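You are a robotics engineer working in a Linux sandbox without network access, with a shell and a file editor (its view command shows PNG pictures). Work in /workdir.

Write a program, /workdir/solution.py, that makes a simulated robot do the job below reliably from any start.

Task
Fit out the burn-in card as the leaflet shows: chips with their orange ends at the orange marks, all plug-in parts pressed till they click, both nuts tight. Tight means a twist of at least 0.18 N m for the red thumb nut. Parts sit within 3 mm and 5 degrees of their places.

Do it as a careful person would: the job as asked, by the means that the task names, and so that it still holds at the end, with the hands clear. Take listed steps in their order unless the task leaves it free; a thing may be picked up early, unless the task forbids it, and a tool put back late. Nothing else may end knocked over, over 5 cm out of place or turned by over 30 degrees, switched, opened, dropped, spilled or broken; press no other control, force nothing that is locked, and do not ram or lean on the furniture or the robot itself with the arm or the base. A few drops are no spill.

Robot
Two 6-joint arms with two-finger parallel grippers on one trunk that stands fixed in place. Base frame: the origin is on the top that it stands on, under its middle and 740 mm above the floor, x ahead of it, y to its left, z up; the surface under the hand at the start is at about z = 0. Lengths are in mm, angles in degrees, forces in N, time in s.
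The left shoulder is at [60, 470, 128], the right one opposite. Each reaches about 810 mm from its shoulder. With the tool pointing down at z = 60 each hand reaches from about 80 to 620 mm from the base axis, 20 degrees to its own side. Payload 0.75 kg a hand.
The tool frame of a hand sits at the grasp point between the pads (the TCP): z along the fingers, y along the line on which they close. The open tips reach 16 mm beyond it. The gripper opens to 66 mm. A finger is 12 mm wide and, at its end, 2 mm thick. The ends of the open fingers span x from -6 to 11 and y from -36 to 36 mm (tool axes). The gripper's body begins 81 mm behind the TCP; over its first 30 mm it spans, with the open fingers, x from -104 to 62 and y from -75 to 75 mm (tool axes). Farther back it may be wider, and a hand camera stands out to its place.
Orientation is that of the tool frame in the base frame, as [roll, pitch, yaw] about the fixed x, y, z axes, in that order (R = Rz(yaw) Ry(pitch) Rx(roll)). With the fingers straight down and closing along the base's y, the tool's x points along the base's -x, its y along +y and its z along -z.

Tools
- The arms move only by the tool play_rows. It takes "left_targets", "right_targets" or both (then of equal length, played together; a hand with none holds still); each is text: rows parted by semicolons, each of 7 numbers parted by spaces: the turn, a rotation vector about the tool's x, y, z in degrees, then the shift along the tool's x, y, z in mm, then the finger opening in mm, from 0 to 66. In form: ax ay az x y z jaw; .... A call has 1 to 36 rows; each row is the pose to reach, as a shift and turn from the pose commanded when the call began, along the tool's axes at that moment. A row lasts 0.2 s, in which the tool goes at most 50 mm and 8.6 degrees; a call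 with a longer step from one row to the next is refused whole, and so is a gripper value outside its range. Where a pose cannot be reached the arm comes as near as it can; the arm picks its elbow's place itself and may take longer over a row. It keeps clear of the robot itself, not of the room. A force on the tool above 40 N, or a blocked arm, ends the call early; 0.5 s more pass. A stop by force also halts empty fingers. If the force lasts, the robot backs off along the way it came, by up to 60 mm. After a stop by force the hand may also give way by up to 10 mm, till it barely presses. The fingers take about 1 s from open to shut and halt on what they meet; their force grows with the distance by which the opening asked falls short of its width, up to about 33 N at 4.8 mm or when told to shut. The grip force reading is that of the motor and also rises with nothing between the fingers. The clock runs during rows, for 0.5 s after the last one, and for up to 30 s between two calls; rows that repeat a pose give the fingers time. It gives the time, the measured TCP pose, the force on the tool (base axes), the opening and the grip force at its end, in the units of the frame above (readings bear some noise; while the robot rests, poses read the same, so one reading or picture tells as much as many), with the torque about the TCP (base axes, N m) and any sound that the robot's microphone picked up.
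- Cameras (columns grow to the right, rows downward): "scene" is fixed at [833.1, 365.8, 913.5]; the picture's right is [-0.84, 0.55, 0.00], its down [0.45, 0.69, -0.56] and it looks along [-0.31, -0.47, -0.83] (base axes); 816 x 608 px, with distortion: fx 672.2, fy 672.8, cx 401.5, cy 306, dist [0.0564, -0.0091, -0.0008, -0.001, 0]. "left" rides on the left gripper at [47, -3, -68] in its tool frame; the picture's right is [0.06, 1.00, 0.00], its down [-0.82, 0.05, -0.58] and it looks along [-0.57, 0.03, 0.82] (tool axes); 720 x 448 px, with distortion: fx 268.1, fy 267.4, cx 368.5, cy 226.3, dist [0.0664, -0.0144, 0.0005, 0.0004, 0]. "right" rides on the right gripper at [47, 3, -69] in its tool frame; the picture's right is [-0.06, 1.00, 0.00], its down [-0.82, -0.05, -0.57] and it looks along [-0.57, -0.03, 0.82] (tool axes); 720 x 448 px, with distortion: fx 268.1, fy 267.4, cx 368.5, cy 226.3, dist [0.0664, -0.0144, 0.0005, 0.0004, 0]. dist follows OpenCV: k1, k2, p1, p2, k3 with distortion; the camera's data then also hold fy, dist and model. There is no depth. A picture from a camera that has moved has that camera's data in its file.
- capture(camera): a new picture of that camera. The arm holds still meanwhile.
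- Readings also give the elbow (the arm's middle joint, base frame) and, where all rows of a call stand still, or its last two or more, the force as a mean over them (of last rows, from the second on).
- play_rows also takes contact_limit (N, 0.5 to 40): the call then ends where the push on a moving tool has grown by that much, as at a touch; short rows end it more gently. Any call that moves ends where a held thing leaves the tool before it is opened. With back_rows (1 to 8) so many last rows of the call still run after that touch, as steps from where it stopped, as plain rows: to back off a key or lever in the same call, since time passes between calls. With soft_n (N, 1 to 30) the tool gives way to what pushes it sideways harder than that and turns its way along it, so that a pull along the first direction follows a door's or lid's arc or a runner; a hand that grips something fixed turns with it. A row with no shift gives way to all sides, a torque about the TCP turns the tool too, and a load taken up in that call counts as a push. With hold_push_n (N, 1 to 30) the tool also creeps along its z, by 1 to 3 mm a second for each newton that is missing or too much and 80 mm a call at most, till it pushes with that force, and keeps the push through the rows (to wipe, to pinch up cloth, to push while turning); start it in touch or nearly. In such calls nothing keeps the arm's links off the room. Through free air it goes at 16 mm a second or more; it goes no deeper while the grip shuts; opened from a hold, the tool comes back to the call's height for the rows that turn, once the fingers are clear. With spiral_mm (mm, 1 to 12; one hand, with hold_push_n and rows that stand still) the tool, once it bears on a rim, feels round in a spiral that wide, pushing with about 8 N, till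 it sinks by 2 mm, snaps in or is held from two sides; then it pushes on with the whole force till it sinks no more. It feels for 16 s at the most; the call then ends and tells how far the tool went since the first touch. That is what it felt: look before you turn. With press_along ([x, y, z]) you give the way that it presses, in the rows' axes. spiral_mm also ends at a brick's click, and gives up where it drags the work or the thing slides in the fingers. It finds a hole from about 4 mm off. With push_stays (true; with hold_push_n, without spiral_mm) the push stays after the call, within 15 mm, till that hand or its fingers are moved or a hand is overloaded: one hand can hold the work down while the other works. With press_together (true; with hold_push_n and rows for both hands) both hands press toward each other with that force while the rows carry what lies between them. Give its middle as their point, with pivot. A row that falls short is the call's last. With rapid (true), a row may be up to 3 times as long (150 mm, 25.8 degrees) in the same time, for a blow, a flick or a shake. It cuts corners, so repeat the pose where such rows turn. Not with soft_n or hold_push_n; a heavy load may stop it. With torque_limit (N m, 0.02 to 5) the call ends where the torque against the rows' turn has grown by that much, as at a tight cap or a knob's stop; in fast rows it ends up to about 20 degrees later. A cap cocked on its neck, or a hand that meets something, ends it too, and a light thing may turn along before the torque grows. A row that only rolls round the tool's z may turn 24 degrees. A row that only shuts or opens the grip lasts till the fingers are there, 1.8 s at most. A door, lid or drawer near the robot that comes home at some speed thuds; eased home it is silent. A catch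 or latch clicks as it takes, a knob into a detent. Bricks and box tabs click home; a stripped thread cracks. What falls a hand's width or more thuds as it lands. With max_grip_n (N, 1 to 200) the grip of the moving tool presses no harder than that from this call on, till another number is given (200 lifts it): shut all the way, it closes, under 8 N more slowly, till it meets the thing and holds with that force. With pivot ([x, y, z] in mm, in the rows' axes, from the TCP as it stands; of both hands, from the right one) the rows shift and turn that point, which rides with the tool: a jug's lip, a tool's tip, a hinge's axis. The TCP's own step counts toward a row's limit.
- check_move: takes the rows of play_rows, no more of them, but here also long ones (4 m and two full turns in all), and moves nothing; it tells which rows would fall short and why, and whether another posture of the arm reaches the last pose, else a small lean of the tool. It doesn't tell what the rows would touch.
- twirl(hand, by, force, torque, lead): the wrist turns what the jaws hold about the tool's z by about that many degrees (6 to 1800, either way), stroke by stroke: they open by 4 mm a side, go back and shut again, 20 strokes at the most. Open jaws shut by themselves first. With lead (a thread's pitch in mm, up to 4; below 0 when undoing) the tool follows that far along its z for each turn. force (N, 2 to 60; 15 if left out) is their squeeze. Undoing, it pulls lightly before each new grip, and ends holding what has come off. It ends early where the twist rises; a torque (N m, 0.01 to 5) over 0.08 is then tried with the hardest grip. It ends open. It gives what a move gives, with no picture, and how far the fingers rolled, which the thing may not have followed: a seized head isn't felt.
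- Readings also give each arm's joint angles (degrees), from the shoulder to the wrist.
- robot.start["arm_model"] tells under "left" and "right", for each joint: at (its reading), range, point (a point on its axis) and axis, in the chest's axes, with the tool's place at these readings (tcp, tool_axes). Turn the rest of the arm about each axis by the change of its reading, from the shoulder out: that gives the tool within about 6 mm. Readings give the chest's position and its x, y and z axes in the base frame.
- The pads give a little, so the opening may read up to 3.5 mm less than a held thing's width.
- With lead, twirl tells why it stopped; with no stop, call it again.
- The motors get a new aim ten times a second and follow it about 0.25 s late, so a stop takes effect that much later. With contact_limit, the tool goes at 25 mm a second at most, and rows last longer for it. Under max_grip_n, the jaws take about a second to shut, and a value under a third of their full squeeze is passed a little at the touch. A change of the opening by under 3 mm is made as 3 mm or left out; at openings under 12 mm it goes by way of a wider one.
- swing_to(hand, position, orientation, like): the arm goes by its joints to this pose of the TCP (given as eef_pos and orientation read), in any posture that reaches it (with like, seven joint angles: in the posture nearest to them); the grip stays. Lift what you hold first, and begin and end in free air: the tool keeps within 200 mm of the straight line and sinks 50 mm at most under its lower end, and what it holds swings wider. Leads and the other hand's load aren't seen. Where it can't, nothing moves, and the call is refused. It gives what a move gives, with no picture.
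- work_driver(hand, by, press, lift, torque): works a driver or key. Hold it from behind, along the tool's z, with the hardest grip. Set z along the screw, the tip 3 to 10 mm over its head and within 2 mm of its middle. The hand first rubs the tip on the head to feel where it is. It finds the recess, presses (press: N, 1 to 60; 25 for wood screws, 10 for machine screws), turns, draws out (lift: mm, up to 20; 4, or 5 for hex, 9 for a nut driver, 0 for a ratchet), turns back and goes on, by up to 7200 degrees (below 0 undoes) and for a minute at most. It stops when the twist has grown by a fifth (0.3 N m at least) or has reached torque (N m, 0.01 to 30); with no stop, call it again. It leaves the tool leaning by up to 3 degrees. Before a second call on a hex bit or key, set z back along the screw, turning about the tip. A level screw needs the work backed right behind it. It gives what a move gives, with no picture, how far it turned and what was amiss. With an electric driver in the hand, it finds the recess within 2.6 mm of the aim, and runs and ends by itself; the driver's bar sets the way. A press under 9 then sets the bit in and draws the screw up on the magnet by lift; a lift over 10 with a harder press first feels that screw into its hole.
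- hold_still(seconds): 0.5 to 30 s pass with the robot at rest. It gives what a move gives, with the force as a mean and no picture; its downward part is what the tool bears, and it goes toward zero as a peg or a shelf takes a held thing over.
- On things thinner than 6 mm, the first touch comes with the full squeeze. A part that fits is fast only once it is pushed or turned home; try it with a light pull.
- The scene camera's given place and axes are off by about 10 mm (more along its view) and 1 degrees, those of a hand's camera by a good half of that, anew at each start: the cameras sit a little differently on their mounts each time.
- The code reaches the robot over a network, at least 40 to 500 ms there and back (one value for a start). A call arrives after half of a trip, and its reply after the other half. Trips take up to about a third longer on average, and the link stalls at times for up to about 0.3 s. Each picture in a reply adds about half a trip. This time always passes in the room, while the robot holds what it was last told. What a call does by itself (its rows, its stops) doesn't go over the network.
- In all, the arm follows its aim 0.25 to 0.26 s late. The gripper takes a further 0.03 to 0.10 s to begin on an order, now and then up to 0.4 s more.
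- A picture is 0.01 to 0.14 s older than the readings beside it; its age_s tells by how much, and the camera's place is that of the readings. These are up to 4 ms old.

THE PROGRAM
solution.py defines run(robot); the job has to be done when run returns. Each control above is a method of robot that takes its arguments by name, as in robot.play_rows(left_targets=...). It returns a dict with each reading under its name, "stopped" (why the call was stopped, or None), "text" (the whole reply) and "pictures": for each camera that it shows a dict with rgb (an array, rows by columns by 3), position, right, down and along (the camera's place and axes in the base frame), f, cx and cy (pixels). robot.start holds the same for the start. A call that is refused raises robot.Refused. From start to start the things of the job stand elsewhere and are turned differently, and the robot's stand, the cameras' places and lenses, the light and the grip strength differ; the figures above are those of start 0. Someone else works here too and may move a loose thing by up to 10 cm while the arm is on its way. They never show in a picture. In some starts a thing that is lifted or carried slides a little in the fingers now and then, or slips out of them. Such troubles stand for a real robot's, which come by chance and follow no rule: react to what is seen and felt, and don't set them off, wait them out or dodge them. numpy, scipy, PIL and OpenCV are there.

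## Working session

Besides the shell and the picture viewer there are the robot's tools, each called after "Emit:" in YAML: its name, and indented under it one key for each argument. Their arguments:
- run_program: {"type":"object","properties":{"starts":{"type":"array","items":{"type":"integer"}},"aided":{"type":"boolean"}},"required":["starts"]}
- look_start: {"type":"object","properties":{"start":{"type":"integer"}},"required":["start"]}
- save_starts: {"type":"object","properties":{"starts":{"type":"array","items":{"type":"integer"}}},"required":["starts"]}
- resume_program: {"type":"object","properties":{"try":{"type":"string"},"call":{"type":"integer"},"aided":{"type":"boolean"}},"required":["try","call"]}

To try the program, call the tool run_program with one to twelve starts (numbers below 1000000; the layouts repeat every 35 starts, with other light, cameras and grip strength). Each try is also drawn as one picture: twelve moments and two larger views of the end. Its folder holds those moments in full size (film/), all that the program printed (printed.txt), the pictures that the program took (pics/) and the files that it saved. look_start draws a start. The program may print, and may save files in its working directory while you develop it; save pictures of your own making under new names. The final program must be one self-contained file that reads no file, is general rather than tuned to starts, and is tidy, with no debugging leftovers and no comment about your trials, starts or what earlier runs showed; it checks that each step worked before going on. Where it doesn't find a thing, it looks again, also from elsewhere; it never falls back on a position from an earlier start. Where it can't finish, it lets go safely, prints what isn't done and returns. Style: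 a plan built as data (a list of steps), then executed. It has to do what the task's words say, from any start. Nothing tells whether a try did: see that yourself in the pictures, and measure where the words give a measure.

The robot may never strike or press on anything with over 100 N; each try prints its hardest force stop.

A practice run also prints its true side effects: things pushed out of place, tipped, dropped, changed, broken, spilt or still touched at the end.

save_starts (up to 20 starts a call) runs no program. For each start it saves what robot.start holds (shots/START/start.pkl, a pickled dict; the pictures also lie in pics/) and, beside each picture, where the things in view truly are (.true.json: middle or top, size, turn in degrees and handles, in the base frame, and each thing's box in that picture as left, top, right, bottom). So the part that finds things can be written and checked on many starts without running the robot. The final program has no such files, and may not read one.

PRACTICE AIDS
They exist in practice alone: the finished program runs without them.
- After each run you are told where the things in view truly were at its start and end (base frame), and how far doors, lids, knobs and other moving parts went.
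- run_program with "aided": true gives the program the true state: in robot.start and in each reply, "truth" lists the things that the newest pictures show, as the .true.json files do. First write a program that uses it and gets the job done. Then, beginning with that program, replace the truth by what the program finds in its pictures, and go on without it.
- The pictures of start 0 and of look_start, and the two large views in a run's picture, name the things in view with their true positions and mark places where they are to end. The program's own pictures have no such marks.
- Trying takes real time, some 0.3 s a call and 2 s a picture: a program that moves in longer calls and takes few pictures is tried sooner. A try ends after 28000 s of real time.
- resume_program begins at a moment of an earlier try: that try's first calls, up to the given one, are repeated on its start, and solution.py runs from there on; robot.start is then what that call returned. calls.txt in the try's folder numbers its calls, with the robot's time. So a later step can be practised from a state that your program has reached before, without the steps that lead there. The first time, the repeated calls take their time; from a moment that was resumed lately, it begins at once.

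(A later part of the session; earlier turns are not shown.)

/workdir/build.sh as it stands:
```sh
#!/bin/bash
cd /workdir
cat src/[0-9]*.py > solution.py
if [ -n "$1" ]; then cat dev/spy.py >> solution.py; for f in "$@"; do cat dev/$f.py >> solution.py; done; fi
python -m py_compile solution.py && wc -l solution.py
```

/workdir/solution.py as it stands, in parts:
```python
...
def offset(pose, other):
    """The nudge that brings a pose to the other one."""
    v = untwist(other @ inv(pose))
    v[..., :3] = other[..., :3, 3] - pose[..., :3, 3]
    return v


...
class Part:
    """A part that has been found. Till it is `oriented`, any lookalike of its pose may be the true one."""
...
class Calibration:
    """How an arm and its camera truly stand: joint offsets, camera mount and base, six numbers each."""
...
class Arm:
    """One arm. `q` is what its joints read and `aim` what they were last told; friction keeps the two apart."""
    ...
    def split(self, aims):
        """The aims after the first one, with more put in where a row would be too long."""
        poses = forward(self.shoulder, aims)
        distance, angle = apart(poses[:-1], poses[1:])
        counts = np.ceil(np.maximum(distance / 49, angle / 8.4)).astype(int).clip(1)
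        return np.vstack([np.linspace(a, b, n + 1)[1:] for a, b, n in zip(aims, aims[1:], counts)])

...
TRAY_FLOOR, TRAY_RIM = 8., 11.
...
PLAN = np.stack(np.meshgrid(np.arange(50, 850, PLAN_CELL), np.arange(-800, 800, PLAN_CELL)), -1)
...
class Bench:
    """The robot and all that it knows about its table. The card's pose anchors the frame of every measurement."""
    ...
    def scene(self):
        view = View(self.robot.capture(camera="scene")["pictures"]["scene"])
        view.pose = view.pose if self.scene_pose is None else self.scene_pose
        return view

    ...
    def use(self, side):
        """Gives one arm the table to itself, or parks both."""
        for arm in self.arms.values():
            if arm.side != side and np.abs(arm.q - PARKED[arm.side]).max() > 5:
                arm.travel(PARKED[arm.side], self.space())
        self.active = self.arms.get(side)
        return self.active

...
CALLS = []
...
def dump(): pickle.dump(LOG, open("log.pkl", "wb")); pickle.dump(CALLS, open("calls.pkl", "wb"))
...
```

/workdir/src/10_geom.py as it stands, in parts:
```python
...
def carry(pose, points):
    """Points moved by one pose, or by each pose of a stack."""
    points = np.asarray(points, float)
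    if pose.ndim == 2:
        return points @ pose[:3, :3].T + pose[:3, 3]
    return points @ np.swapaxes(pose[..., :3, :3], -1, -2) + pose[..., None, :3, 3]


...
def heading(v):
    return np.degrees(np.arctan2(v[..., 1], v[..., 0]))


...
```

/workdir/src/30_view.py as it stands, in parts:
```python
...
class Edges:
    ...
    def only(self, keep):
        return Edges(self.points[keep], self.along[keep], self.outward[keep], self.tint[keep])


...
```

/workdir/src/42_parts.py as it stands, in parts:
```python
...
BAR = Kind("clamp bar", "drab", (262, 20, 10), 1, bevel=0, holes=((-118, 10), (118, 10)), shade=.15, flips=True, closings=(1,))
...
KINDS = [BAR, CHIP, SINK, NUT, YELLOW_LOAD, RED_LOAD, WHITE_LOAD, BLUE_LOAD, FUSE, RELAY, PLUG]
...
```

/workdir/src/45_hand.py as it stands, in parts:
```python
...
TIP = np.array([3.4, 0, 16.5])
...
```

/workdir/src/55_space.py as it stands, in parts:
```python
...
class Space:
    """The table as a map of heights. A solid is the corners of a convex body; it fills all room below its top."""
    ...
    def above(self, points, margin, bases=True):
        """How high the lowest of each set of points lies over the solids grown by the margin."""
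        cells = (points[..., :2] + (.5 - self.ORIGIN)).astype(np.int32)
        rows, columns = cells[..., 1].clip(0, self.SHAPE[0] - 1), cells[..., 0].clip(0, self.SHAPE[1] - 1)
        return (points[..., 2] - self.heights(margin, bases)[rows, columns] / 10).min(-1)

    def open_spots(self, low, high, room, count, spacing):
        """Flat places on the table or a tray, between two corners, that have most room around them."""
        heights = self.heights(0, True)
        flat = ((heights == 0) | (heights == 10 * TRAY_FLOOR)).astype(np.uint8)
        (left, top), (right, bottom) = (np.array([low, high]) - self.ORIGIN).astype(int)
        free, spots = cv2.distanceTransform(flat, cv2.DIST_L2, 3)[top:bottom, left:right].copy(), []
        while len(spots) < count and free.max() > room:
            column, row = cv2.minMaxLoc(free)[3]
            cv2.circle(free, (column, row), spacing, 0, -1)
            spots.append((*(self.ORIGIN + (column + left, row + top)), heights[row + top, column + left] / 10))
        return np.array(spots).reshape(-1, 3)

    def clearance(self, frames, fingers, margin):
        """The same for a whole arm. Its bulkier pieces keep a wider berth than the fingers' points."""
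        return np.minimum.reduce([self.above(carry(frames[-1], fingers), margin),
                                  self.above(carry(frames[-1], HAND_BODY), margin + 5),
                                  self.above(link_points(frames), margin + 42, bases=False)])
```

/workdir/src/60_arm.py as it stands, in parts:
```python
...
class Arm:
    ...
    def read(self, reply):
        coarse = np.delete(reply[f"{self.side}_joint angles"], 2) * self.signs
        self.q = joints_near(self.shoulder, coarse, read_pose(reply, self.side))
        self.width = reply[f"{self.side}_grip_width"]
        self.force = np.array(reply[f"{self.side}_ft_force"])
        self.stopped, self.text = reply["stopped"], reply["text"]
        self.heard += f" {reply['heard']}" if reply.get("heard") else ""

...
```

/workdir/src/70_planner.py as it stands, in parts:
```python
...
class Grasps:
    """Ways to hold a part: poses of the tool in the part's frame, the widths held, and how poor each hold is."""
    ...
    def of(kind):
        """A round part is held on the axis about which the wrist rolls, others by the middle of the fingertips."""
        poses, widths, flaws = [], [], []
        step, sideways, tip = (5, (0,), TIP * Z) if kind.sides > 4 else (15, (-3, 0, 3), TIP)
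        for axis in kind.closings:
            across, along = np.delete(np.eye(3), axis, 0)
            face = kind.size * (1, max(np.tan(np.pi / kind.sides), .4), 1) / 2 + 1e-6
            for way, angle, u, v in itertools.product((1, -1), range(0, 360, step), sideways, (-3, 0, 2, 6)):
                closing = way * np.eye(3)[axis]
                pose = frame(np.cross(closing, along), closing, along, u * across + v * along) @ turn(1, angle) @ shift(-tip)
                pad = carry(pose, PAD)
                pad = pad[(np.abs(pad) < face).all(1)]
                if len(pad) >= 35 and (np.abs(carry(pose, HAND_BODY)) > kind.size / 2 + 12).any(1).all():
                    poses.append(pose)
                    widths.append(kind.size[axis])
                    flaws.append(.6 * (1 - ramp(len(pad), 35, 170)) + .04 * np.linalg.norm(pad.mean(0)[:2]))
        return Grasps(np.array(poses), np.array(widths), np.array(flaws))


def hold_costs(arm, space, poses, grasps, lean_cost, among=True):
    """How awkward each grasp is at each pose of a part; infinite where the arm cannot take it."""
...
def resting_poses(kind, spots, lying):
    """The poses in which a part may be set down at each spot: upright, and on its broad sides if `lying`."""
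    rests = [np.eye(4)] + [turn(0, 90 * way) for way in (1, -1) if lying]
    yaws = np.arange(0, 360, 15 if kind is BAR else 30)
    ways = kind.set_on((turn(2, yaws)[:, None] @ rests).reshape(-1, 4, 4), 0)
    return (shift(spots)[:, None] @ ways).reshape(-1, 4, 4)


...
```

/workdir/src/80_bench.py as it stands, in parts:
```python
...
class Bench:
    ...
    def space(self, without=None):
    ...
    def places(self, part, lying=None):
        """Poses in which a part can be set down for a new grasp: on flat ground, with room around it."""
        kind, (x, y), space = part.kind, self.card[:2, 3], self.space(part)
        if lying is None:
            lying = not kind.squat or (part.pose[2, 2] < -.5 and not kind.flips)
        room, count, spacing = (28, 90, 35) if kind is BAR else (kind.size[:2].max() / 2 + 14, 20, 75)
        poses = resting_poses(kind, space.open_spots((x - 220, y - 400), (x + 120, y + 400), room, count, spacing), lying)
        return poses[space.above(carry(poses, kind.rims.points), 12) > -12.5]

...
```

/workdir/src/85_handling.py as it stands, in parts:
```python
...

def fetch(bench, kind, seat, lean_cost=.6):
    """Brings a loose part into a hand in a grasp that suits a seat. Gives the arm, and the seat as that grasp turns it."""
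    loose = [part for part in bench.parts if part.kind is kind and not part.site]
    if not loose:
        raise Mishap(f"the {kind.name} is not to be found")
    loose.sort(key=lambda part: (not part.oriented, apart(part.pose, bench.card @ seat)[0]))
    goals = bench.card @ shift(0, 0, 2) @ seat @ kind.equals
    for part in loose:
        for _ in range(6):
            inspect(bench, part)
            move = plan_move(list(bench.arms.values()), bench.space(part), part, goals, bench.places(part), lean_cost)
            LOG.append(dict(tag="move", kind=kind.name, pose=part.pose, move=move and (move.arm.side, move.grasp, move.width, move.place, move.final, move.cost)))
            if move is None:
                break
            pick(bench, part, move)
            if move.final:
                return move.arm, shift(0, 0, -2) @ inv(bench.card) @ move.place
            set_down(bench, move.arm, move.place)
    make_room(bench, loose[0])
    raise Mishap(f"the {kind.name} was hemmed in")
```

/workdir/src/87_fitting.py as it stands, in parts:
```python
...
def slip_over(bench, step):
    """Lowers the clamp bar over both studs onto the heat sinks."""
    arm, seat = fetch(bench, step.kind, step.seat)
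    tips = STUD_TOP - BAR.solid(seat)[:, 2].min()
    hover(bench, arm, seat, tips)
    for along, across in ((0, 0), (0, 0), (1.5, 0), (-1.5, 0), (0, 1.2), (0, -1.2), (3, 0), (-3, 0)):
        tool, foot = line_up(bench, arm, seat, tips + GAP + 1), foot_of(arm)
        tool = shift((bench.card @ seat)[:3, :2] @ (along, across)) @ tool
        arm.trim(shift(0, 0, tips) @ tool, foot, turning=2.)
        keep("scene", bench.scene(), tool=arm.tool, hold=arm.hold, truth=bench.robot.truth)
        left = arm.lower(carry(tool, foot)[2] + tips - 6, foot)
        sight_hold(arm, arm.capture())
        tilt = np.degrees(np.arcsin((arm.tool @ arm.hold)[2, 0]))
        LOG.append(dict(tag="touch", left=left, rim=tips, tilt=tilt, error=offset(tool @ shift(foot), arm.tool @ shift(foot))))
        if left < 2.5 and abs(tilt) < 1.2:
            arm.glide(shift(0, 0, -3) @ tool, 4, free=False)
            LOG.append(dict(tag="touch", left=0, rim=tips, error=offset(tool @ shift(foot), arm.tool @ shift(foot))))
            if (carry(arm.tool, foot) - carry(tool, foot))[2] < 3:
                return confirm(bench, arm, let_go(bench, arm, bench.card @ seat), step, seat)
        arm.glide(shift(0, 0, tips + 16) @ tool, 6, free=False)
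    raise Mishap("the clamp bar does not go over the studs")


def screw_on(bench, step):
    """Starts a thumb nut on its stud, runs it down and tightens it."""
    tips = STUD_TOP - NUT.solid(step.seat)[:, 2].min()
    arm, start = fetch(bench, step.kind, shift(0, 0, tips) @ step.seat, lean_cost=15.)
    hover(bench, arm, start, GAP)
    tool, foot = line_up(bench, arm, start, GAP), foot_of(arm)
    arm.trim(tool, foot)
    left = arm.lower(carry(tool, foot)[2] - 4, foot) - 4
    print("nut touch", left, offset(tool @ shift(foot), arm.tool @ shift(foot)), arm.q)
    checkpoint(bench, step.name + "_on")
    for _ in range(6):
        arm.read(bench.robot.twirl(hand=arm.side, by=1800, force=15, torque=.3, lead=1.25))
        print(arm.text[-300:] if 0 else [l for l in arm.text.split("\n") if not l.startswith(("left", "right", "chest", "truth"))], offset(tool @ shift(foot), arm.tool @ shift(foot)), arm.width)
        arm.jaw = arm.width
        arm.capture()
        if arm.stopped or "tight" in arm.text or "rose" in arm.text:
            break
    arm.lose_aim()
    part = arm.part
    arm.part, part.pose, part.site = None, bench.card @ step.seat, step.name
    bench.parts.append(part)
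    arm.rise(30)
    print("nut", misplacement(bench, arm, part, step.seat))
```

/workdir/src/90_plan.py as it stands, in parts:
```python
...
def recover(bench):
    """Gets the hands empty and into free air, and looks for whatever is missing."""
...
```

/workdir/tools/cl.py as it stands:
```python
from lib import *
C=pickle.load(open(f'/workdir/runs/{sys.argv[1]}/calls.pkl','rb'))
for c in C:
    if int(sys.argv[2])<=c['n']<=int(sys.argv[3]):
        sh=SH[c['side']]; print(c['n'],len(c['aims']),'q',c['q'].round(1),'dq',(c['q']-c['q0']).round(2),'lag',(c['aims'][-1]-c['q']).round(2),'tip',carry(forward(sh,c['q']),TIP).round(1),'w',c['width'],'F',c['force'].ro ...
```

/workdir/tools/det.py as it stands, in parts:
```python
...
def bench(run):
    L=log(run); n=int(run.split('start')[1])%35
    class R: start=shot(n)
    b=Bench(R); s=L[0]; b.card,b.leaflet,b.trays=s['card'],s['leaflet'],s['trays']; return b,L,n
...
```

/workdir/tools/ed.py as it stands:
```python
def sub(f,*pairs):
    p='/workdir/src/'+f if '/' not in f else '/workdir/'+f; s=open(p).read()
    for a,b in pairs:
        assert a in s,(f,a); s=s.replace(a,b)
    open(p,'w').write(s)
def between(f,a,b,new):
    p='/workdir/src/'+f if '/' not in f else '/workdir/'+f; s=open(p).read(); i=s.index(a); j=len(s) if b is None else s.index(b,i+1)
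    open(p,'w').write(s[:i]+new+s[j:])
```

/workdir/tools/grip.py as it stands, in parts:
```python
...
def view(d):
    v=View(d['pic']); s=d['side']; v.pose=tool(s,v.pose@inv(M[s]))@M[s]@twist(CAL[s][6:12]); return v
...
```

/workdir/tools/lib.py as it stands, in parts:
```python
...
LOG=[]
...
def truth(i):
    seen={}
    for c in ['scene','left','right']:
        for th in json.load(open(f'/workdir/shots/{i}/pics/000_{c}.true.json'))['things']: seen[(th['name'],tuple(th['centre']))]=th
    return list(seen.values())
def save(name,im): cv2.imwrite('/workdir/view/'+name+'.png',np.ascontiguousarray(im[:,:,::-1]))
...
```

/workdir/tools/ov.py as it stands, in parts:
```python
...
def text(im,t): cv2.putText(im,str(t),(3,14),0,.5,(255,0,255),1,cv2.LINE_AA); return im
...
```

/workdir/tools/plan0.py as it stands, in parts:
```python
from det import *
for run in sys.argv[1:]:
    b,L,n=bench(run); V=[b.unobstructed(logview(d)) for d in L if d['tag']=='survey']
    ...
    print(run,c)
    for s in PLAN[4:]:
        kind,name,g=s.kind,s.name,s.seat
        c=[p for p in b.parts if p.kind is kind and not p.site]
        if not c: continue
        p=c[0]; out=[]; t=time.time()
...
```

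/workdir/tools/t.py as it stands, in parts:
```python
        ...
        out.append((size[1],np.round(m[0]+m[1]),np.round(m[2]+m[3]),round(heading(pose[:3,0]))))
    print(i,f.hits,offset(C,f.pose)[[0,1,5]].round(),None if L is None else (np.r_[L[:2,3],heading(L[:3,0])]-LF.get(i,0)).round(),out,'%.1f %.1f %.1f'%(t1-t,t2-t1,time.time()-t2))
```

```bash
cd /workdir/tools; python - <<'E'
from ed import *
between('55_space.py','    def open_spots','    def clearance','''    def open_spots(self, low, high, room, count, spacing):
        """Flat places with room around them on the table or a tray, between two corners; first those that both arms reach best."""
        heights = self.heights(0, True)
        flat = ((heights == 0) | (heights == 10 * TRAY_FLOOR)).astype(np.uint8)
        (left, top), (right, bottom) = (np.array([low, high]) - self.ORIGIN).astype(int)
        free = cv2.distanceTransform(flat, cv2.DIST_L2, 3)[top:bottom, left:right]
        x, y = np.meshgrid(np.arange(left, right) + self.ORIGIN[0], np.arange(top, bottom) + self.ORIGIN[1])
        merit = np.where(free > room, 1000 + np.minimum(free, room + 15) - .15 * np.hypot(x - 60, np.abs(y) + 470), 0)
        spots = []
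        while len(spots) < count and merit.max() > 0:
            column, row = cv2.minMaxLoc(merit)[3]
            cv2.circle(merit, (column, row), spacing, 0, -1)
            spots.append((x[row, column], y[row, column], heights[row + top, column + left] / 10))
        return np.array(spots).reshape(-1, 3)

''')
sub('80_bench.py',('(28, 90, 35) if kind is BAR else (kind.size[:2].max() / 2 + 14, 20, 75)','(24, 120, 30) if kind is BAR else (kind.size[:2].max() / 2 + 13, 20, 70)'))
sub('85_handling.py',('lean_cost=.6','lean_cost=1.'))
sub('tools/plan0.py',('else .6','else 1.'),('for s in PLAN[4:]:','for s in PLAN[4:]:\n        if os.environ.get("ONLY") and s.kind.name[:5] not in os.environ["ONLY"]:\n            for p in [p for p in b.parts if p.kind is s.kind and not p.site][:1]: p.pose=b.card@s.seat; p.site=s.name\n            continue'))
E
ONLY="clamp thumb" python plan0.py 008_start0 009_start19 009_start4 009_start9; python - <<'E'
exec(open('plan0.py').read().replace('sys.argv[1:]',"['008_start0']").split("    for s in PLAN")[0])
p=[p for p in b.parts if p.kind is BAR][0]; print(p.pose, b.leaflet[:3,3], heading(b.leaflet[:3,0]))
P=b.places(p); print(len(P)); G=Grasps.of(BAR); print(len(G.poses))
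for a in b.arms.values():
    c=hold_costs(a,b.space(p),P,G,.25).min(1); print(a.side,[(P[k,:2,3].round().tolist(),int(heading(P[k,:3,0])),round(c[k],1)) for k in np.argsort(c)[:8]], hold_costs(a,b.space(p),p.pose@BAR.equals,G,.25).min())
E
```

```text
008_start0 [475.0, -170.0, 46.0]
  clamp  ds  0.4s NONE
  thumb  S1  0.8s l w29 v-3 5>5 c2.2 [324. -37.   6.] | r w29 v-3 0>0 c0.5 
  thumb  S2  0.9s l w29 v-3 6>5 c2.2 [324. -37.   6.] | r w29 v-3 0>0 c0.6 
009_start19 [425.0, -20.0, 46.0]
  clamp  ds  0.2s l w20 v-6 15>15 c0.4 
  thumb  S1  0.7s l w29 v-1 34>35 c10.0 
  thumb  S2  0.2s l w29 v-3 1>0 c0.5 
009_start4 [475.0, -70.0, 46.0]
  clamp  ds  0.1s l w20 v-3 30>30 c0.9 
  thumb  S1  0.8s l w29 v-2 10>10 c2.1 [320. -70.   6.] | r w29 v-3 0>0 c0.5 
  thumb  S2  0.2s l w29 v-3 1>0 c0.7 
009_start9 [475.0, -120.0, 46.0]
  clamp  ds  0.1s l w20 v0 45>45 c2.4 
  thumb  S1  0.7s NONE
  thumb  S2  0.2s l w29 v-2 14>15 c2.2 
008_start0 [475.0, -170.0, 46.0]
[[  0.01  -1.     0.   376.12]
 [  1.     0.01   0.   145.75]
 [  0.     0.     1.    21.  ]
 [  0.     0.     0.     1.  ]] [ 267.54 -117.89    0.  ] -5.636708303142736
32
228
left [([248.0, 233.0], 119, np.float64(0.2)), ([248.0, 233.0], -59, np.float64(0.2)), ([248.0, 233.0], 45, np.float64(0.2)), ([248.0, 233.0], -135, np.float64(0.2)), ([314.0, -91.0], 90, np.float64(inf)), ([314.0, -91.0], -90, np.float64(inf)), ([311.0, -121.0], 90, np.float64(inf)), ([311.0, -121.0], -90, np.float64(inf))] 0.16055003051101502
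right [([294.0, -562.0], -75, np.float64(0.2)), ([294.0, -562.0], -90, np.float64(0.2)), ([294.0, -562.0], 105, np.float64(0.2)), ([294.0, -562.0], 90, np.float64(0.2)), ([249.0, -523.0], 105, np.float64(0.2)), ([249.0, -523.0], -75, np.float64(0.2)), ([248.0, -493.0], -75, np.float64(0.2)), ([248.0, -493.0], 105, np.float64(0.2))] inf
```

```bash
cd /workdir/tools; cat > plan1.py <<'E'
import sys
run,kn=sys.argv[1:3]
exec(open('plan0.py').read().replace('sys.argv[1:]',"[run]").split("    for s in PLAN")[0])
kind=[k for k in KINDS if k.name.startswith(kn)][0]
for s in PLAN[4:]:
    if s.kind is kind: break
    for p in [p for p in b.parts if p.kind is s.kind and not p.site][:1]: p.pose=b.card@s.seat; p.site=s.name
p=[p for p in b.parts if p.kind is kind][0]; print(p.pose[:3,3], 'leaflet',b.leaflet[:3,3], heading(b.leaflet[:3,0]))
P=b.places(p); G=Grasps.of(kind); sp=b.space(p); print(len(P),len(G.poses))
C=np.array([hold_costs(a,sp,P,G,.25).min(1) for a in b.arms.values()])
h=sp.heights(0,True); im=cv2.applyColorMap(np.clip(np.sqrt(h.astype(float))*6,0,255).astype(np.uint8),cv2.COLORMAP_VIRIDIS)[:,:,::-1].copy()
for k in range(len(P)):
    c=(P[k,:2,3]-Space.ORIGIN).astype(int); same=np.all(P[:,:2,3]==P[k,:2,3],1); l,r=C[:,same].min(1)
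    cv2.circle(im,tuple(c),5,(255*int(np.isfinite(l)),255*int(np.isfinite(r)),0),-1)
    if kind is not BAR: cv2.putText(im,'%.1f %.1f'%(l,r),tuple(c+(-25,18)),0,.4,(255,255,255))
save(sys.argv[3],im[300:1500,300:1000])
E
python - <<'E'
from ed import *
sub('80_bench.py',('(24, 120, 30) if','(24, 500, 15) if'))
E
python plan1.py 009_start9 thumb a; python plan1.py 009_start19 thumb b;  python plan1.py 008_start0 clamp c; python -c "
import cv2,numpy as np
cv2.imwrite('../view/a.png',cv2.resize(np.hstack([cv2.imread('../view/%s.png'%n) for n in 'abc']),None,fx=.7,fy=.7,interpolation=cv2.INTER_AREA))"
```

```text
Traceback (most recent call last):
  File "/workdir/tools/plan1.py", line 3, in <module>
    exec(open('plan0.py').read().replace('sys.argv[1:]',"[run]").split("    for s in PLAN")[0])
    ~~~~^^^^^^^^^^^^^^^^^^^^^^^^^^^^^^^^^^^^^^^^^^^^^^^^^^^^^^^^^^^^^^^^^^^^^^^^^^^^^^^^^^^^^^^
  File "<string>", line 3, in <module>
  File "/workdir/tools/det.py", line 3, in bench
    L=log(run); n=int(run.split('start')[1])%35
  File "/workdir/tools/lib.py", line 25, in log
    def log(run): return pickle.load(open(f'/workdir/runs/{run}/log.pkl','rb'))
                                     ~~~~^^^^^^^^^^^^^^^^^^^^^^^^^^^^^^^^^^^^^
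FileNotFoundError: [Errno 2] No such file or directory: '/workdir/runs/<function run at 0x7f8770c791c0>/log.pkl'
Traceback (most recent call last):
  File "/workdir/tools/plan1.py", line 3, in <module>
    exec(open('plan0.py').read().replace('sys.argv[1:]',"[run]").split("    for s in PLAN")[0])
    ~~~~^^^^^^^^^^^^^^^^^^^^^^^^^^^^^^^^^^^^^^^^^^^^^^^^^^^^^^^^^^^^^^^^^^^^^^^^^^^^^^^^^^^^^^^
  File "<string>", line 3, in <module>
  File "/workdir/tools/det.py", line 3, in bench
    L=log(run); n=int(run.split('start')[1])%35
  File "/workdir/tools/lib.py", line 25, in log
    def log(run): return pickle.load(open(f'/workdir/runs/{run}/log.pkl','rb'))
                                     ~~~~^^^^^^^^^^^^^^^^^^^^^^^^^^^^^^^^^^^^^
FileNotFoundError: [Errno 2] No such file or directory: '/workdir/runs/<function run at 0x7f01f4b611c0>/log.pkl'
Traceback (most recent call last):
  File "/workdir/tools/plan1.py", line 3, in <module>
    exec(open('plan0.py').read().replace('sys.argv[1:]',"[run]").split("    for s in PLAN")[0])
    ~~~~^^^^^^^^^^^^^^^^^^^^^^^^^^^^^^^^^^^^^^^^^^^^^^^^^^^^^^^^^^^^^^^^^^^^^^^^^^^^^^^^^^^^^^^
  File "<string>", line 3, in <module>
  File "/workdir/tools/det.py", line 3, in bench
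    L=log(run); n=int(run.split('start')[1])%35
  File "/workdir/tools/lib.py", line 25, in log
    def log(run): return pickle.load(open(f'/workdir/runs/{run}/log.pkl','rb'))
                                     ~~~~^^^^^^^^^^^^^^^^^^^^^^^^^^^^^^^^^^^^^
FileNotFoundError: [Errno 2] No such file or directory: '/workdir/runs/<function run at 0x7fdd20e511c0>/log.pkl'
Traceback (most recent call last):
  File "<string>", line 3, in <module>
    cv2.imwrite('../view/a.png',cv2.resize(np.hstack([cv2.imread('../view/%s.png'%n) for n in 'abc']),None,fx=.7,fy=.7,interpolation=cv2.INTER_AREA))
                                           ~~~~~~~~~^^^^^^^^^^^^^^^^^^^^^^^^^^^^^^^^^^^^^^^^^^^^^^^^^
ValueError: all the input array dimensions except for the concatenation axis must match exactly, but along dimension 0, the array at index 0 has size 507 and the array at index 1 has size 720
```

View /workdir/view/a.png

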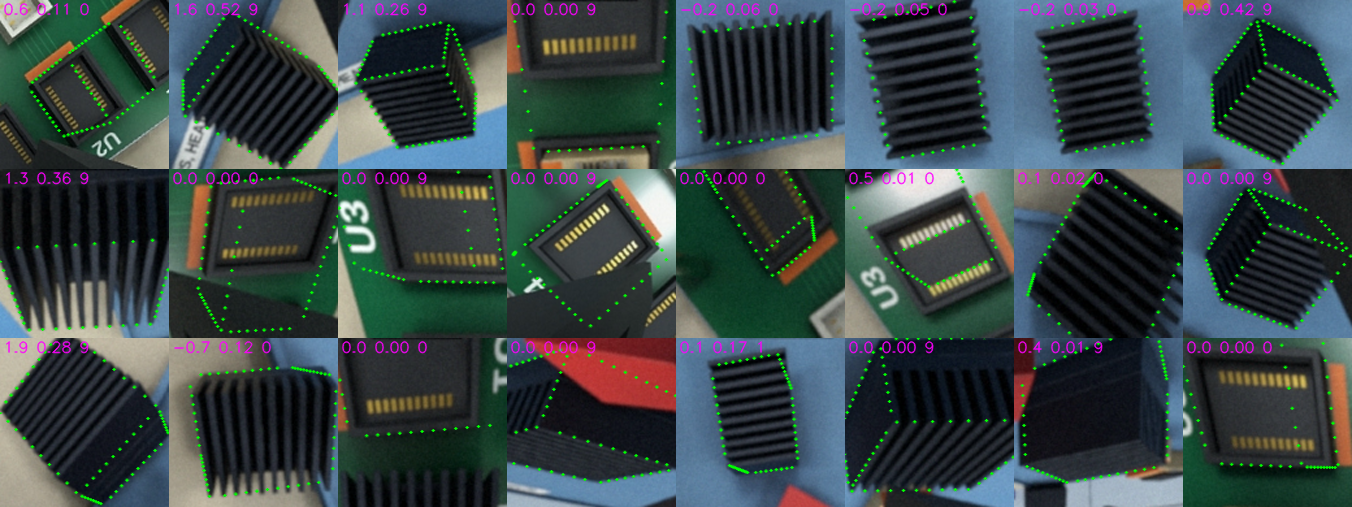

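```bash
cd /workdir/tools; sed -i 's/^run,kn=/rn,kn=/; s/"\[run\]"/"[rn]"/' plan1.py; python plan1.py 009_start9 thumb a && python plan1.py 009_start19 thumb b &&  python plan1.py 008_start0 clamp c && python -c "
import cv2,numpy as np
cv2.imwrite('../view/a.png',cv2.resize(np.hstack([cv2.imread('../view/%s.png'%n) for n in 'abc']),None,fx=.7,fy=.7,interpolation=cv2.INTER_AREA))"
```

```text
009_start9 [475.0, -120.0, 46.0]
[508.29 314.44  14.12] leaflet [ 263.66 -136.68    0.  ] -0.6328226664987886
240 408
009_start19 [425.0, -20.0, 46.0]
[441.21 363.95  14.29] leaflet [275.57 -66.12   0.  ] 1.8375706080270195
240 408
008_start0 [475.0, -170.0, 46.0]
[376.12 145.75  21.  ] leaflet [ 267.54 -117.89    0.  ] -5.636708303142736
290 228
```

View /workdir/view/a.png

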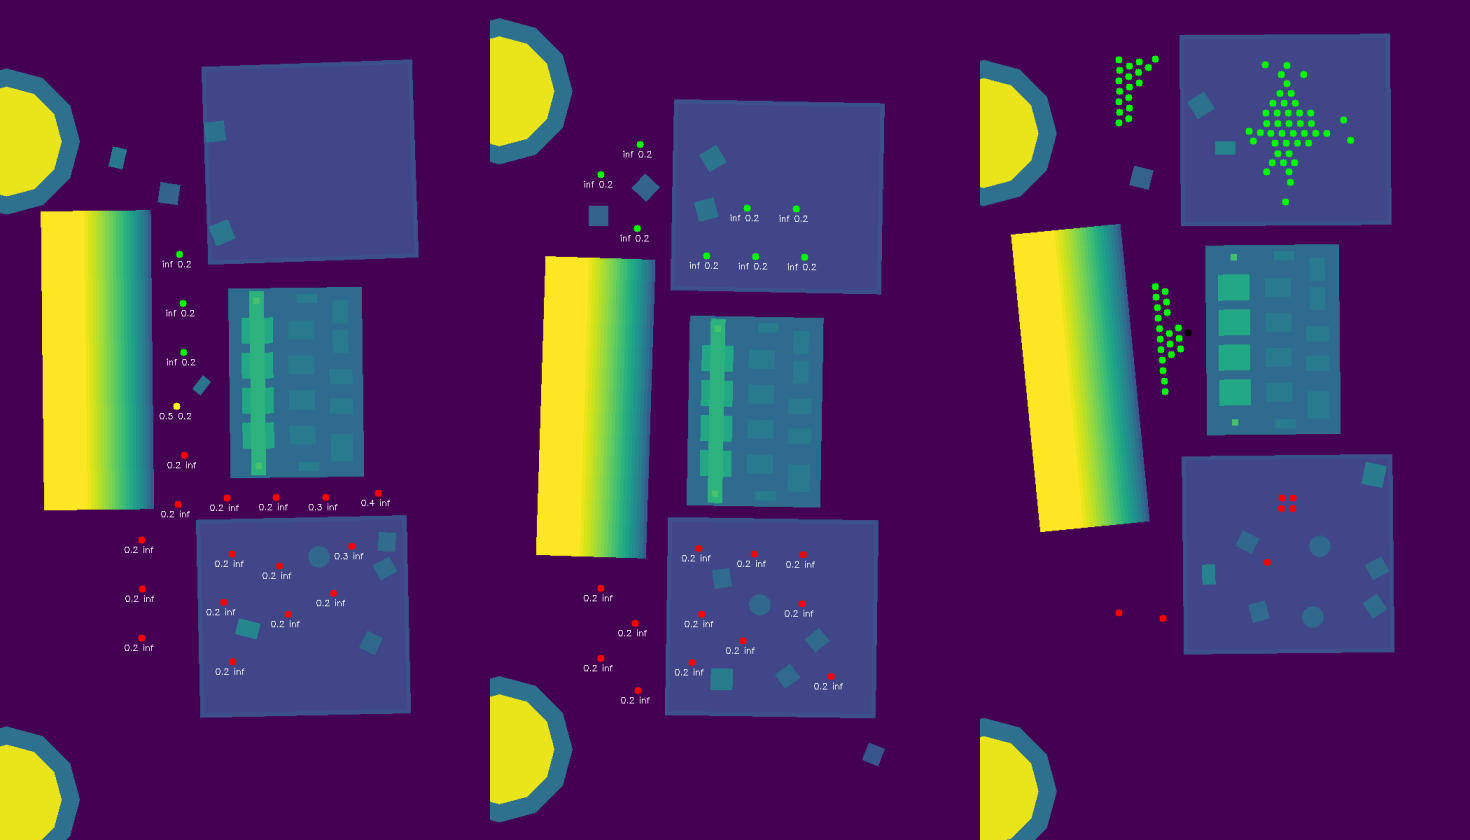

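```bash
cd /workdir/tools; python - <<'E'
from ed import *
sub('70_planner.py',
('''        step, sideways, tip = (5, (0,), TIP * Z) if kind.sides > 4 else (15, (-3, 0, 3), TIP)
''','''        step, tip = (5, TIP * Z) if kind.sides > 4 else (15, TIP)
        sideways = (0,) if kind.sides > 4 else range(-60, 61, 15) if kind is BAR else (-3, 0, 3)
'''),
(' + .04 * np.linalg.norm(pad.mean(0)[:2]))',' + .04 * np.linalg.norm(pad.mean(0)[:2]))'),
('yaws = np.arange(0, 360, 15 if kind is BAR else 30)','yaws = np.arange(0, 180, 5) if kind is BAR else np.arange(0, 360, 30)'))
sub('80_bench.py',('''        return poses[space.above(carry(poses, kind.rims.points), 12) > -12.5]''','''        poses = poses[space.above(carry(poses, kind.rims.only(slice(None, None, 3)).points), 9) > -9.5]
        return (poses[:100, None] @ kind.equals[:2]).reshape(-1, 4, 4) if kind is BAR else poses'''),('(24, 500, 15) if','(20, 300, 15) if'))
E
ONLY="clamp" python plan0.py 008_start0 009_start19 009_start4 009_start9; python - <<'E'
from lib import *
for n in range(35):
    card,leaf,trays,_=pickle.load(open(f'/tmp/room{n}.pkl','rb')); tr=truth(n); c=[t for t in tr if 'card' in t['name']][0]['centre']
    t=[t for t in tr if 'bar' in t['name']]
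    print(n,[int(v) for v in c[:2]],(leaf[:2,3]-card[:2,3]).round().astype(int),round(heading(leaf[:3,0])),t and ([int(v) for v in t[0]['centre'][:2]],int(t[0]['yaw'])),end=' | ' if n%2==0 else '\n')
E
```

```text
008_start0 [475.0, -170.0, 46.0]
  clamp  ds  2.2s l w20 v0 15>15 c2.5 [325. -92.   5.] | r w20 v-3 0>0 c0.4 
009_start19 [425.0, -20.0, 46.0]
  clamp  ds  0.2s l w20 v-3 15>15 c0.6 
009_start4 [475.0, -70.0, 46.0]
  clamp  ds  0.2s l w20 v-2 30>30 c1.1 
009_start9 [475.0, -120.0, 46.0]
  clamp  ds  1.6s l w20 v2 45>45 c2.4 
0 [475, -170] [-200   47] -6 ([380, 140], 90) | 1 [475, -70] [-173  -54] 0 ([408, 256], 87)
2 [425, -20] [-154   58] 1 ([334, 317], 87) | 3 [475, -170] [-184   43] -5 ([380, 140], 90)
4 [475, -70] [-187  -17] 0 ([380, 240], 90) | 5 [475, -170] [-195   84] 3 ([374, 153], 91)
6 [475, -120] [-169   39] 0 ([392, 212], 89) | 7 [475, -120] [-200   67] 3 ([380, 190], 90)
8 [425, -20] [-169   27] 0 ([330, 290], 90) | 9 [475, -120] [-210  -32] -1 ([360, 230], 90)
10 [425, -20] [-147   53] 5 ([359, 294], 92) | 11 [475, -120] [-164   20] 4 ([401, 211], 89)
12 [425, -20] [-160   73] 3 ([358, 302], 94) | 13 [475, -70] [-202  -32] 3 ([380, 240], 90)
14 [475, -70] [-173  -28] 3 ([392, 250], 90) | 15 [475, -170] [-197   49] -5 ([404, 152], 95)
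16 [475, -70] [-208  -16] -3 ([383, 264], 87) | 17 [425, -20] [-157   30] -1 ([330, 290], 90)
18 [475, -70] [-188   15] 0 ([372, 250], 91) | 19 [425, -20] [-153   -3] 2 ([330, 290], 90)
20 [475, -170] [-184   83] 3 ([376, 196], 85) | 21 [475, -120] [-164   90] 1 ([383, 201], 91)
22 [425, -70] [-163   -2] 1 ([330, 240], 90) | 23 [475, -70] [-195  -49] -3 ([407, 257], 88)
24 [475, -120] [-169   -3] 2 ([380, 190], 90) | 25 [425, -20] [-158   25] -2 ([335, 302], 88)
26 [475, -170] [-193   50] -1 ([364, 166], 93) | 27 [475, -120] [-170   85] 6 ([380, 190], 90)
28 [475, -70] [-191   27] 6 ([402, 245], 94) | 29 [475, -170] [-218   88] 6 ([409, 155], 89)
30 [475, -170] [-195   58] 10 ([380, 150], 90) | 31 [475, -170] [-161   82] -4 ([380, 140], 90)
32 [475, -70] [-204  -78] -3 ([389, 282], 84) | 33 [475, -120] [-163   39] -1 ([380, 190], 90)
34 [475, -170] [-184   51] -9 ([380, 140], 90) | 
```

```bash
cd /workdir; df -h . | tail -1; du -sh runs/010_start0 runs/010_start0/pics; ls runs/010_start0/pics | wc -l; ls runs/010_start0/pics | sed -n '1,8p;60,64p' | tr '\n' ' '; ls runs/010_start0; grep -c capture runs/010_start0/calls.txt
```

```text
/dev/vda        252G  2.2G   79G   3% /
55M	runs/010_start0
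160
000_left.json 000_left.png 000_right.json 000_right.png 000_scene.json 000_scene.png 006_scene.json 006_scene.png 077_left.png 081_right.json 081_right.png 083_right.json 083_right.png calls.pkl
calls.txt
film
film.png
log.pkl
pics
printed.txt
solution.py
77
```

```bash
cd /workdir; cat > dev/spy.py <<'E'


# ================================================================ DEV
import os, pickle, sys, time, traceback
np.set_printoptions(precision=1, suppress=True, linewidth=200)
TRACE = open("trace.txt", "w", buffering=1)
def trace(*a): print("%d %.0fs" % (SPY.n, SPY.t), *a, file=TRACE)
class Log:
    def __init__(s, name): s.f = open(name, "wb")
    def append(s, d):
        d.setdefault("n", SPY.n); pickle.dump(d, s.f); s.f.flush(); t = d.get("tag")
        ln = lambda T: np.degrees(np.arccos(np.clip(-T[2, 2], -1, 1)))
        if t == "move":
            m = d["move"]; trace("move", d["kind"], d["pose"][:3, 3], "z", d["pose"][:3, 2], *(("NONE",) if m is None else (m[0], "w%d" % m[2], carry(m[1], TIP), "%.0f>%.0f c%.1f" % (ln(d["pose"] @ m[1]), ln(m[3] @ m[1]), m[5]), "final" if m[4] else m[3][:3, 3])))
        elif t == "hold": trace("  hold", offset(d["was"], d["hold"]), offset(d["was"], d["slid"]), d["hits"])
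        elif t == "cardfit": trace("  card", offset(BENCH[0].card, d["pose"]), d["hits"], d["seen"])
        elif t in ("line", "touch", "press", "down", "off", "label", "note"): trace("  " + t, *["%s=%s" % (k, round(v, 1) if isinstance(v, float) else np.round(v * 100) if k == "contrast" else v) for k, v in d.items() if k not in ("tag", "n")])
class Spy:
    n = t = 0; truth = None
    def attach(s, robot):
        s.r = robot; s.start = robot.start; s.Refused = robot.Refused; s.truth = robot.start.get("truth")
    def __getattr__(s, name):
        def call(**k):
            s.n += 1
            r = getattr(s.r, name)(**k)
            s.truth = r.get("truth", s.truth); s.t = r.get("time", s.t)
            extra = [l for l in r["text"].split("\n") if l and not l.startswith(("left", "right", "time", "chest", "truth", "stops so far"))] if name != "capture" else []
            if extra: trace("TEXT", name, extra)
            if r.get("stopped"): trace("STOP", name, r["stopped"])
            return r
        return call
SPY = Spy(); LOG = Log("log.pkl"); CALLS = Log("calls.pkl")
_play = Arm.play
def spy_play(self, aims, jaw=None, rest=0):
    q0 = self.q.copy()
    try: return _play(self, aims, jaw, rest)
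    finally: CALLS.append(dict(side=self.side, q0=q0, q=self.q.copy(), aims=np.array(aims), force=self.force, width=self.width, extra=sys._getframe(1).f_code.co_name + "<" + sys._getframe(2).f_code.co_name + "<" + sys._getframe(3).f_code.co_name, tool=self.tool))
Arm.play = spy_play
def keep(tag, view, **more):
    LOG.append(dict(tag=tag, jpg=cv2.imencode(".jpg", view.rgb, [cv2.IMWRITE_JPEG_QUALITY, 98, cv2.IMWRITE_JPEG_SAMPLING_FACTOR, cv2.IMWRITE_JPEG_SAMPLING_FACTOR_444])[1], pose=view.pose.copy(), free=cv2.imencode(".png", view.free)[1], focal=view.focal, centre=view.centre, dist=view.dist, **more))
_cap = Arm.capture
def spy_cap(self):
    q0 = self.q.copy(); v = _cap(self)
    keep("view", v, side=self.side, q=self.q.copy(), q0=q0, tool=self.tool, opening=v.opening, who=sys._getframe(1).f_code.co_name, who2=sys._getframe(2).f_code.co_name,
         parts=[(p.kind.name, p.pose.copy(), p.site) for p in BENCH[0].parts], held=self.part and (self.part.kind.name, self.grasped), truth=SPY.truth)
    return v
Arm.capture = spy_cap
_scene = Bench.scene
def spy_scene(b):
    v = _scene(b); keep("scene", v, who=sys._getframe(1).f_code.co_name, parts=[(p.kind.name, p.pose.copy(), p.site) for p in b.parts], truth=SPY.truth); return v
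Bench.scene = spy_scene
BENCH = []
_bear = Bench.take_bearings
def spy_bear(b):
    _bear(b); LOG.append(dict(tag="room", card=b.card, leaflet=b.leaflet, trays=b.trays, table=b.table, scene=b.scene_pose, fixtures=b.fixtures, truth=SPY.truth))
Bench.take_bearings = spy_bear
def state(b):
    part = lambda p: p and (p.kind.name, p.pose, p.oriented, p.site)
    return dict(n=SPY.n, parts=[part(p) for p in b.parts], active=b.active and b.active.side, bench={k: v for k, v in vars(b).items() if k not in ("robot", "arms", "parts", "active")},
                arms={s: dict(part=part(a.part), model=vars(a.model), rest={k: v for k, v in vars(a).items() if k not in ("robot", "part", "model")}) for s, a in b.arms.items()})
def restore(s, robot):
    K = {k.name: k for k in KINDS}; part = lambda p: p and Part(K[p[0]], *p[1:])
    b = Bench.__new__(Bench); vars(b).update(s["bench"], robot=robot, parts=[part(p) for p in s["parts"]], arms={})
    for side, d in s["arms"].items():
        a = b.arms[side] = Arm.__new__(Arm); a.model = Calibration.__new__(Calibration); vars(a.model).update(d["model"]); vars(a).update(d["rest"], robot=robot, part=part(d["part"]))
    b.active = b.arms.get(s["active"]); return b
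STATES = open("states.pkl", "wb")
def checkpoint(b, name): pickle.dump((name, state(b)), STATES); STATES.flush(); trace("==", name)
def records(path):
    with open(path, "rb") as f:
        while True:
            try: yield pickle.load(f)
            except EOFError: return
def begin(robot):
    SPY.attach(robot)
    if os.path.exists("/workdir/resume.txt") and robot.start["time"] > 0:
        name, n = open("/workdir/resume.txt").read().split()
        s = [s for _, s in records(f"/workdir/runs/{name}/states.pkl") if s["n"] == int(n)][-1]; b = restore(s, SPY); SPY.n = s["n"]
        LOG.append(dict(tag="room", card=b.card, leaflet=b.leaflet, trays=b.trays, table=b.table, scene=b.scene_pose, truth=None))
    else: b = Bench(SPY)
    BENCH.append(b); return b
E
cat > dev/full.py <<'E'
SKIP = ()
def run(robot):
    t0 = time.time(); bench, mishaps, troubled, failed = begin(robot), collections.Counter(), False, []
    try:
        while undone := [step for step in PLAN if step.name not in bench.done and step not in failed and step.name not in SKIP]:
            step = undone[0]
            try:
                if troubled: checkpoint(bench, "recover"); recover(bench)
                troubled = False
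                checkpoint(bench, str(step))
                step.action(bench, step)
                bench.done.add(step.name)
            except (Mishap, robot.Refused) as mishap:
                print(SPY.n, step.name[-6:], str(mishap)[:70]); trace("MISHAP", mishap)
                mishaps[step], troubled = mishaps[step] + 1, True
                if mishaps[step] >= 4: failed.append(step)
                if len(failed) > 3: break
        bench.use(None)
    except Exception:
        traceback.print_exc(file=TRACE); print(traceback.format_exc()[-300:])
    checkpoint(bench, "end"); print("FAILED" if failed else "ok", [s.name for s in failed], "calls", SPY.n, "sim %d real %d cpu %d" % (SPY.t, time.time() - t0, time.process_time()))
E
cd tools; python - <<'E'
from ed import *
sub('tools/lib.py',("def log(run): return pickle.load(open(f'/workdir/runs/{run}/log.pkl','rb'))",'''def records(path):
    with open(path,'rb') as f:
        while True:
            try: yield pickle.load(f)
            except EOFError: return
def log(run,name='log'):
    L=list(records(f'/workdir/runs/{run}/{name}.pkl')); return L[0] if isinstance(L[0],list) else L'''))
sub('tools/cl.py',("pickle.load(open(f'/workdir/runs/{sys.argv[1]}/calls.pkl','rb'))","log(sys.argv[1],'calls')"))
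sub('87_fitting.py',('keep("scene", bench.scene(), tool=arm.tool, hold=arm.hold, truth=bench.robot.truth)','bench.scene()'),
 ('print("nut touch"','trace("nut touch"'),('''print(arm.text[-300:] if 0 else [l for l in arm.text.split("\\n") if not l.startswith(("left", "right", "chest", "truth"))], offset''','trace("twirled", offset'),('print("nut", mis','trace("nut", mis'))
E
cd ..; ./build.sh full; python -m pyflakes solution.py 2>&1 | head
```

```text
2181 solution.py
python3.13: No module named pyflakes
```

```bash
cd /workdir; cat > tools/lint.py <<'E'
import ast, builtins, sys, re
src=open('/workdir/solution.py').read(); tree=ast.parse(src); defined=set(dir(builtins)); used={}; attrs={}; attrdef=set()
for n in ast.walk(tree):
    if isinstance(n,(ast.FunctionDef,ast.ClassDef)): defined.add(n.name); attrdef.add(n.name)
    elif isinstance(n,ast.arg): defined.add(n.arg)
    elif isinstance(n,ast.alias): defined.add((n.asname or n.name).split('.')[0])
    elif isinstance(n,ast.ExceptHandler): defined.add(n.name)
    elif isinstance(n,ast.Name):
        if isinstance(n.ctx,ast.Load): used[n.id]=n.lineno
        else: defined.add(n.id); attrdef.add(n.id)
    elif isinstance(n,ast.Attribute):
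        if isinstance(n.ctx,ast.Store): attrdef.add(n.attr)
        elif isinstance(n.value,ast.Name) and n.value.id in('arm','bench','self','part','kind','step','move','view','other','fit','space'): attrs[n.attr]=n.lineno
print('undefined',{k:v for k,v in used.items() if k not in defined},'attrs',{k:v for k,v in attrs.items() if k not in attrdef})
top=[t.name for t in tree.body if isinstance(t,(ast.FunctionDef,ast.ClassDef))]+[x.id for t in tree.body if isinstance(t,ast.Assign) for g in t.targets for x in ast.walk(g) if isinstance(x,ast.Name)]+[m.name for t in tree.body if isinstance(t,ast.ClassDef) for m in t.body if isinstance(m,ast.FunctionDef)]
print('unused',[k for k in top if len(re.findall(r'\b'+k+r'\b',src))<2 and not k.startswith('__')])
E
echo 'python tools/lint.py' >> build.sh; ./build.sh full
```

```text
2181 solution.py
undefined {} attrs {'ravel': 660}
unused ['DOWN']
```

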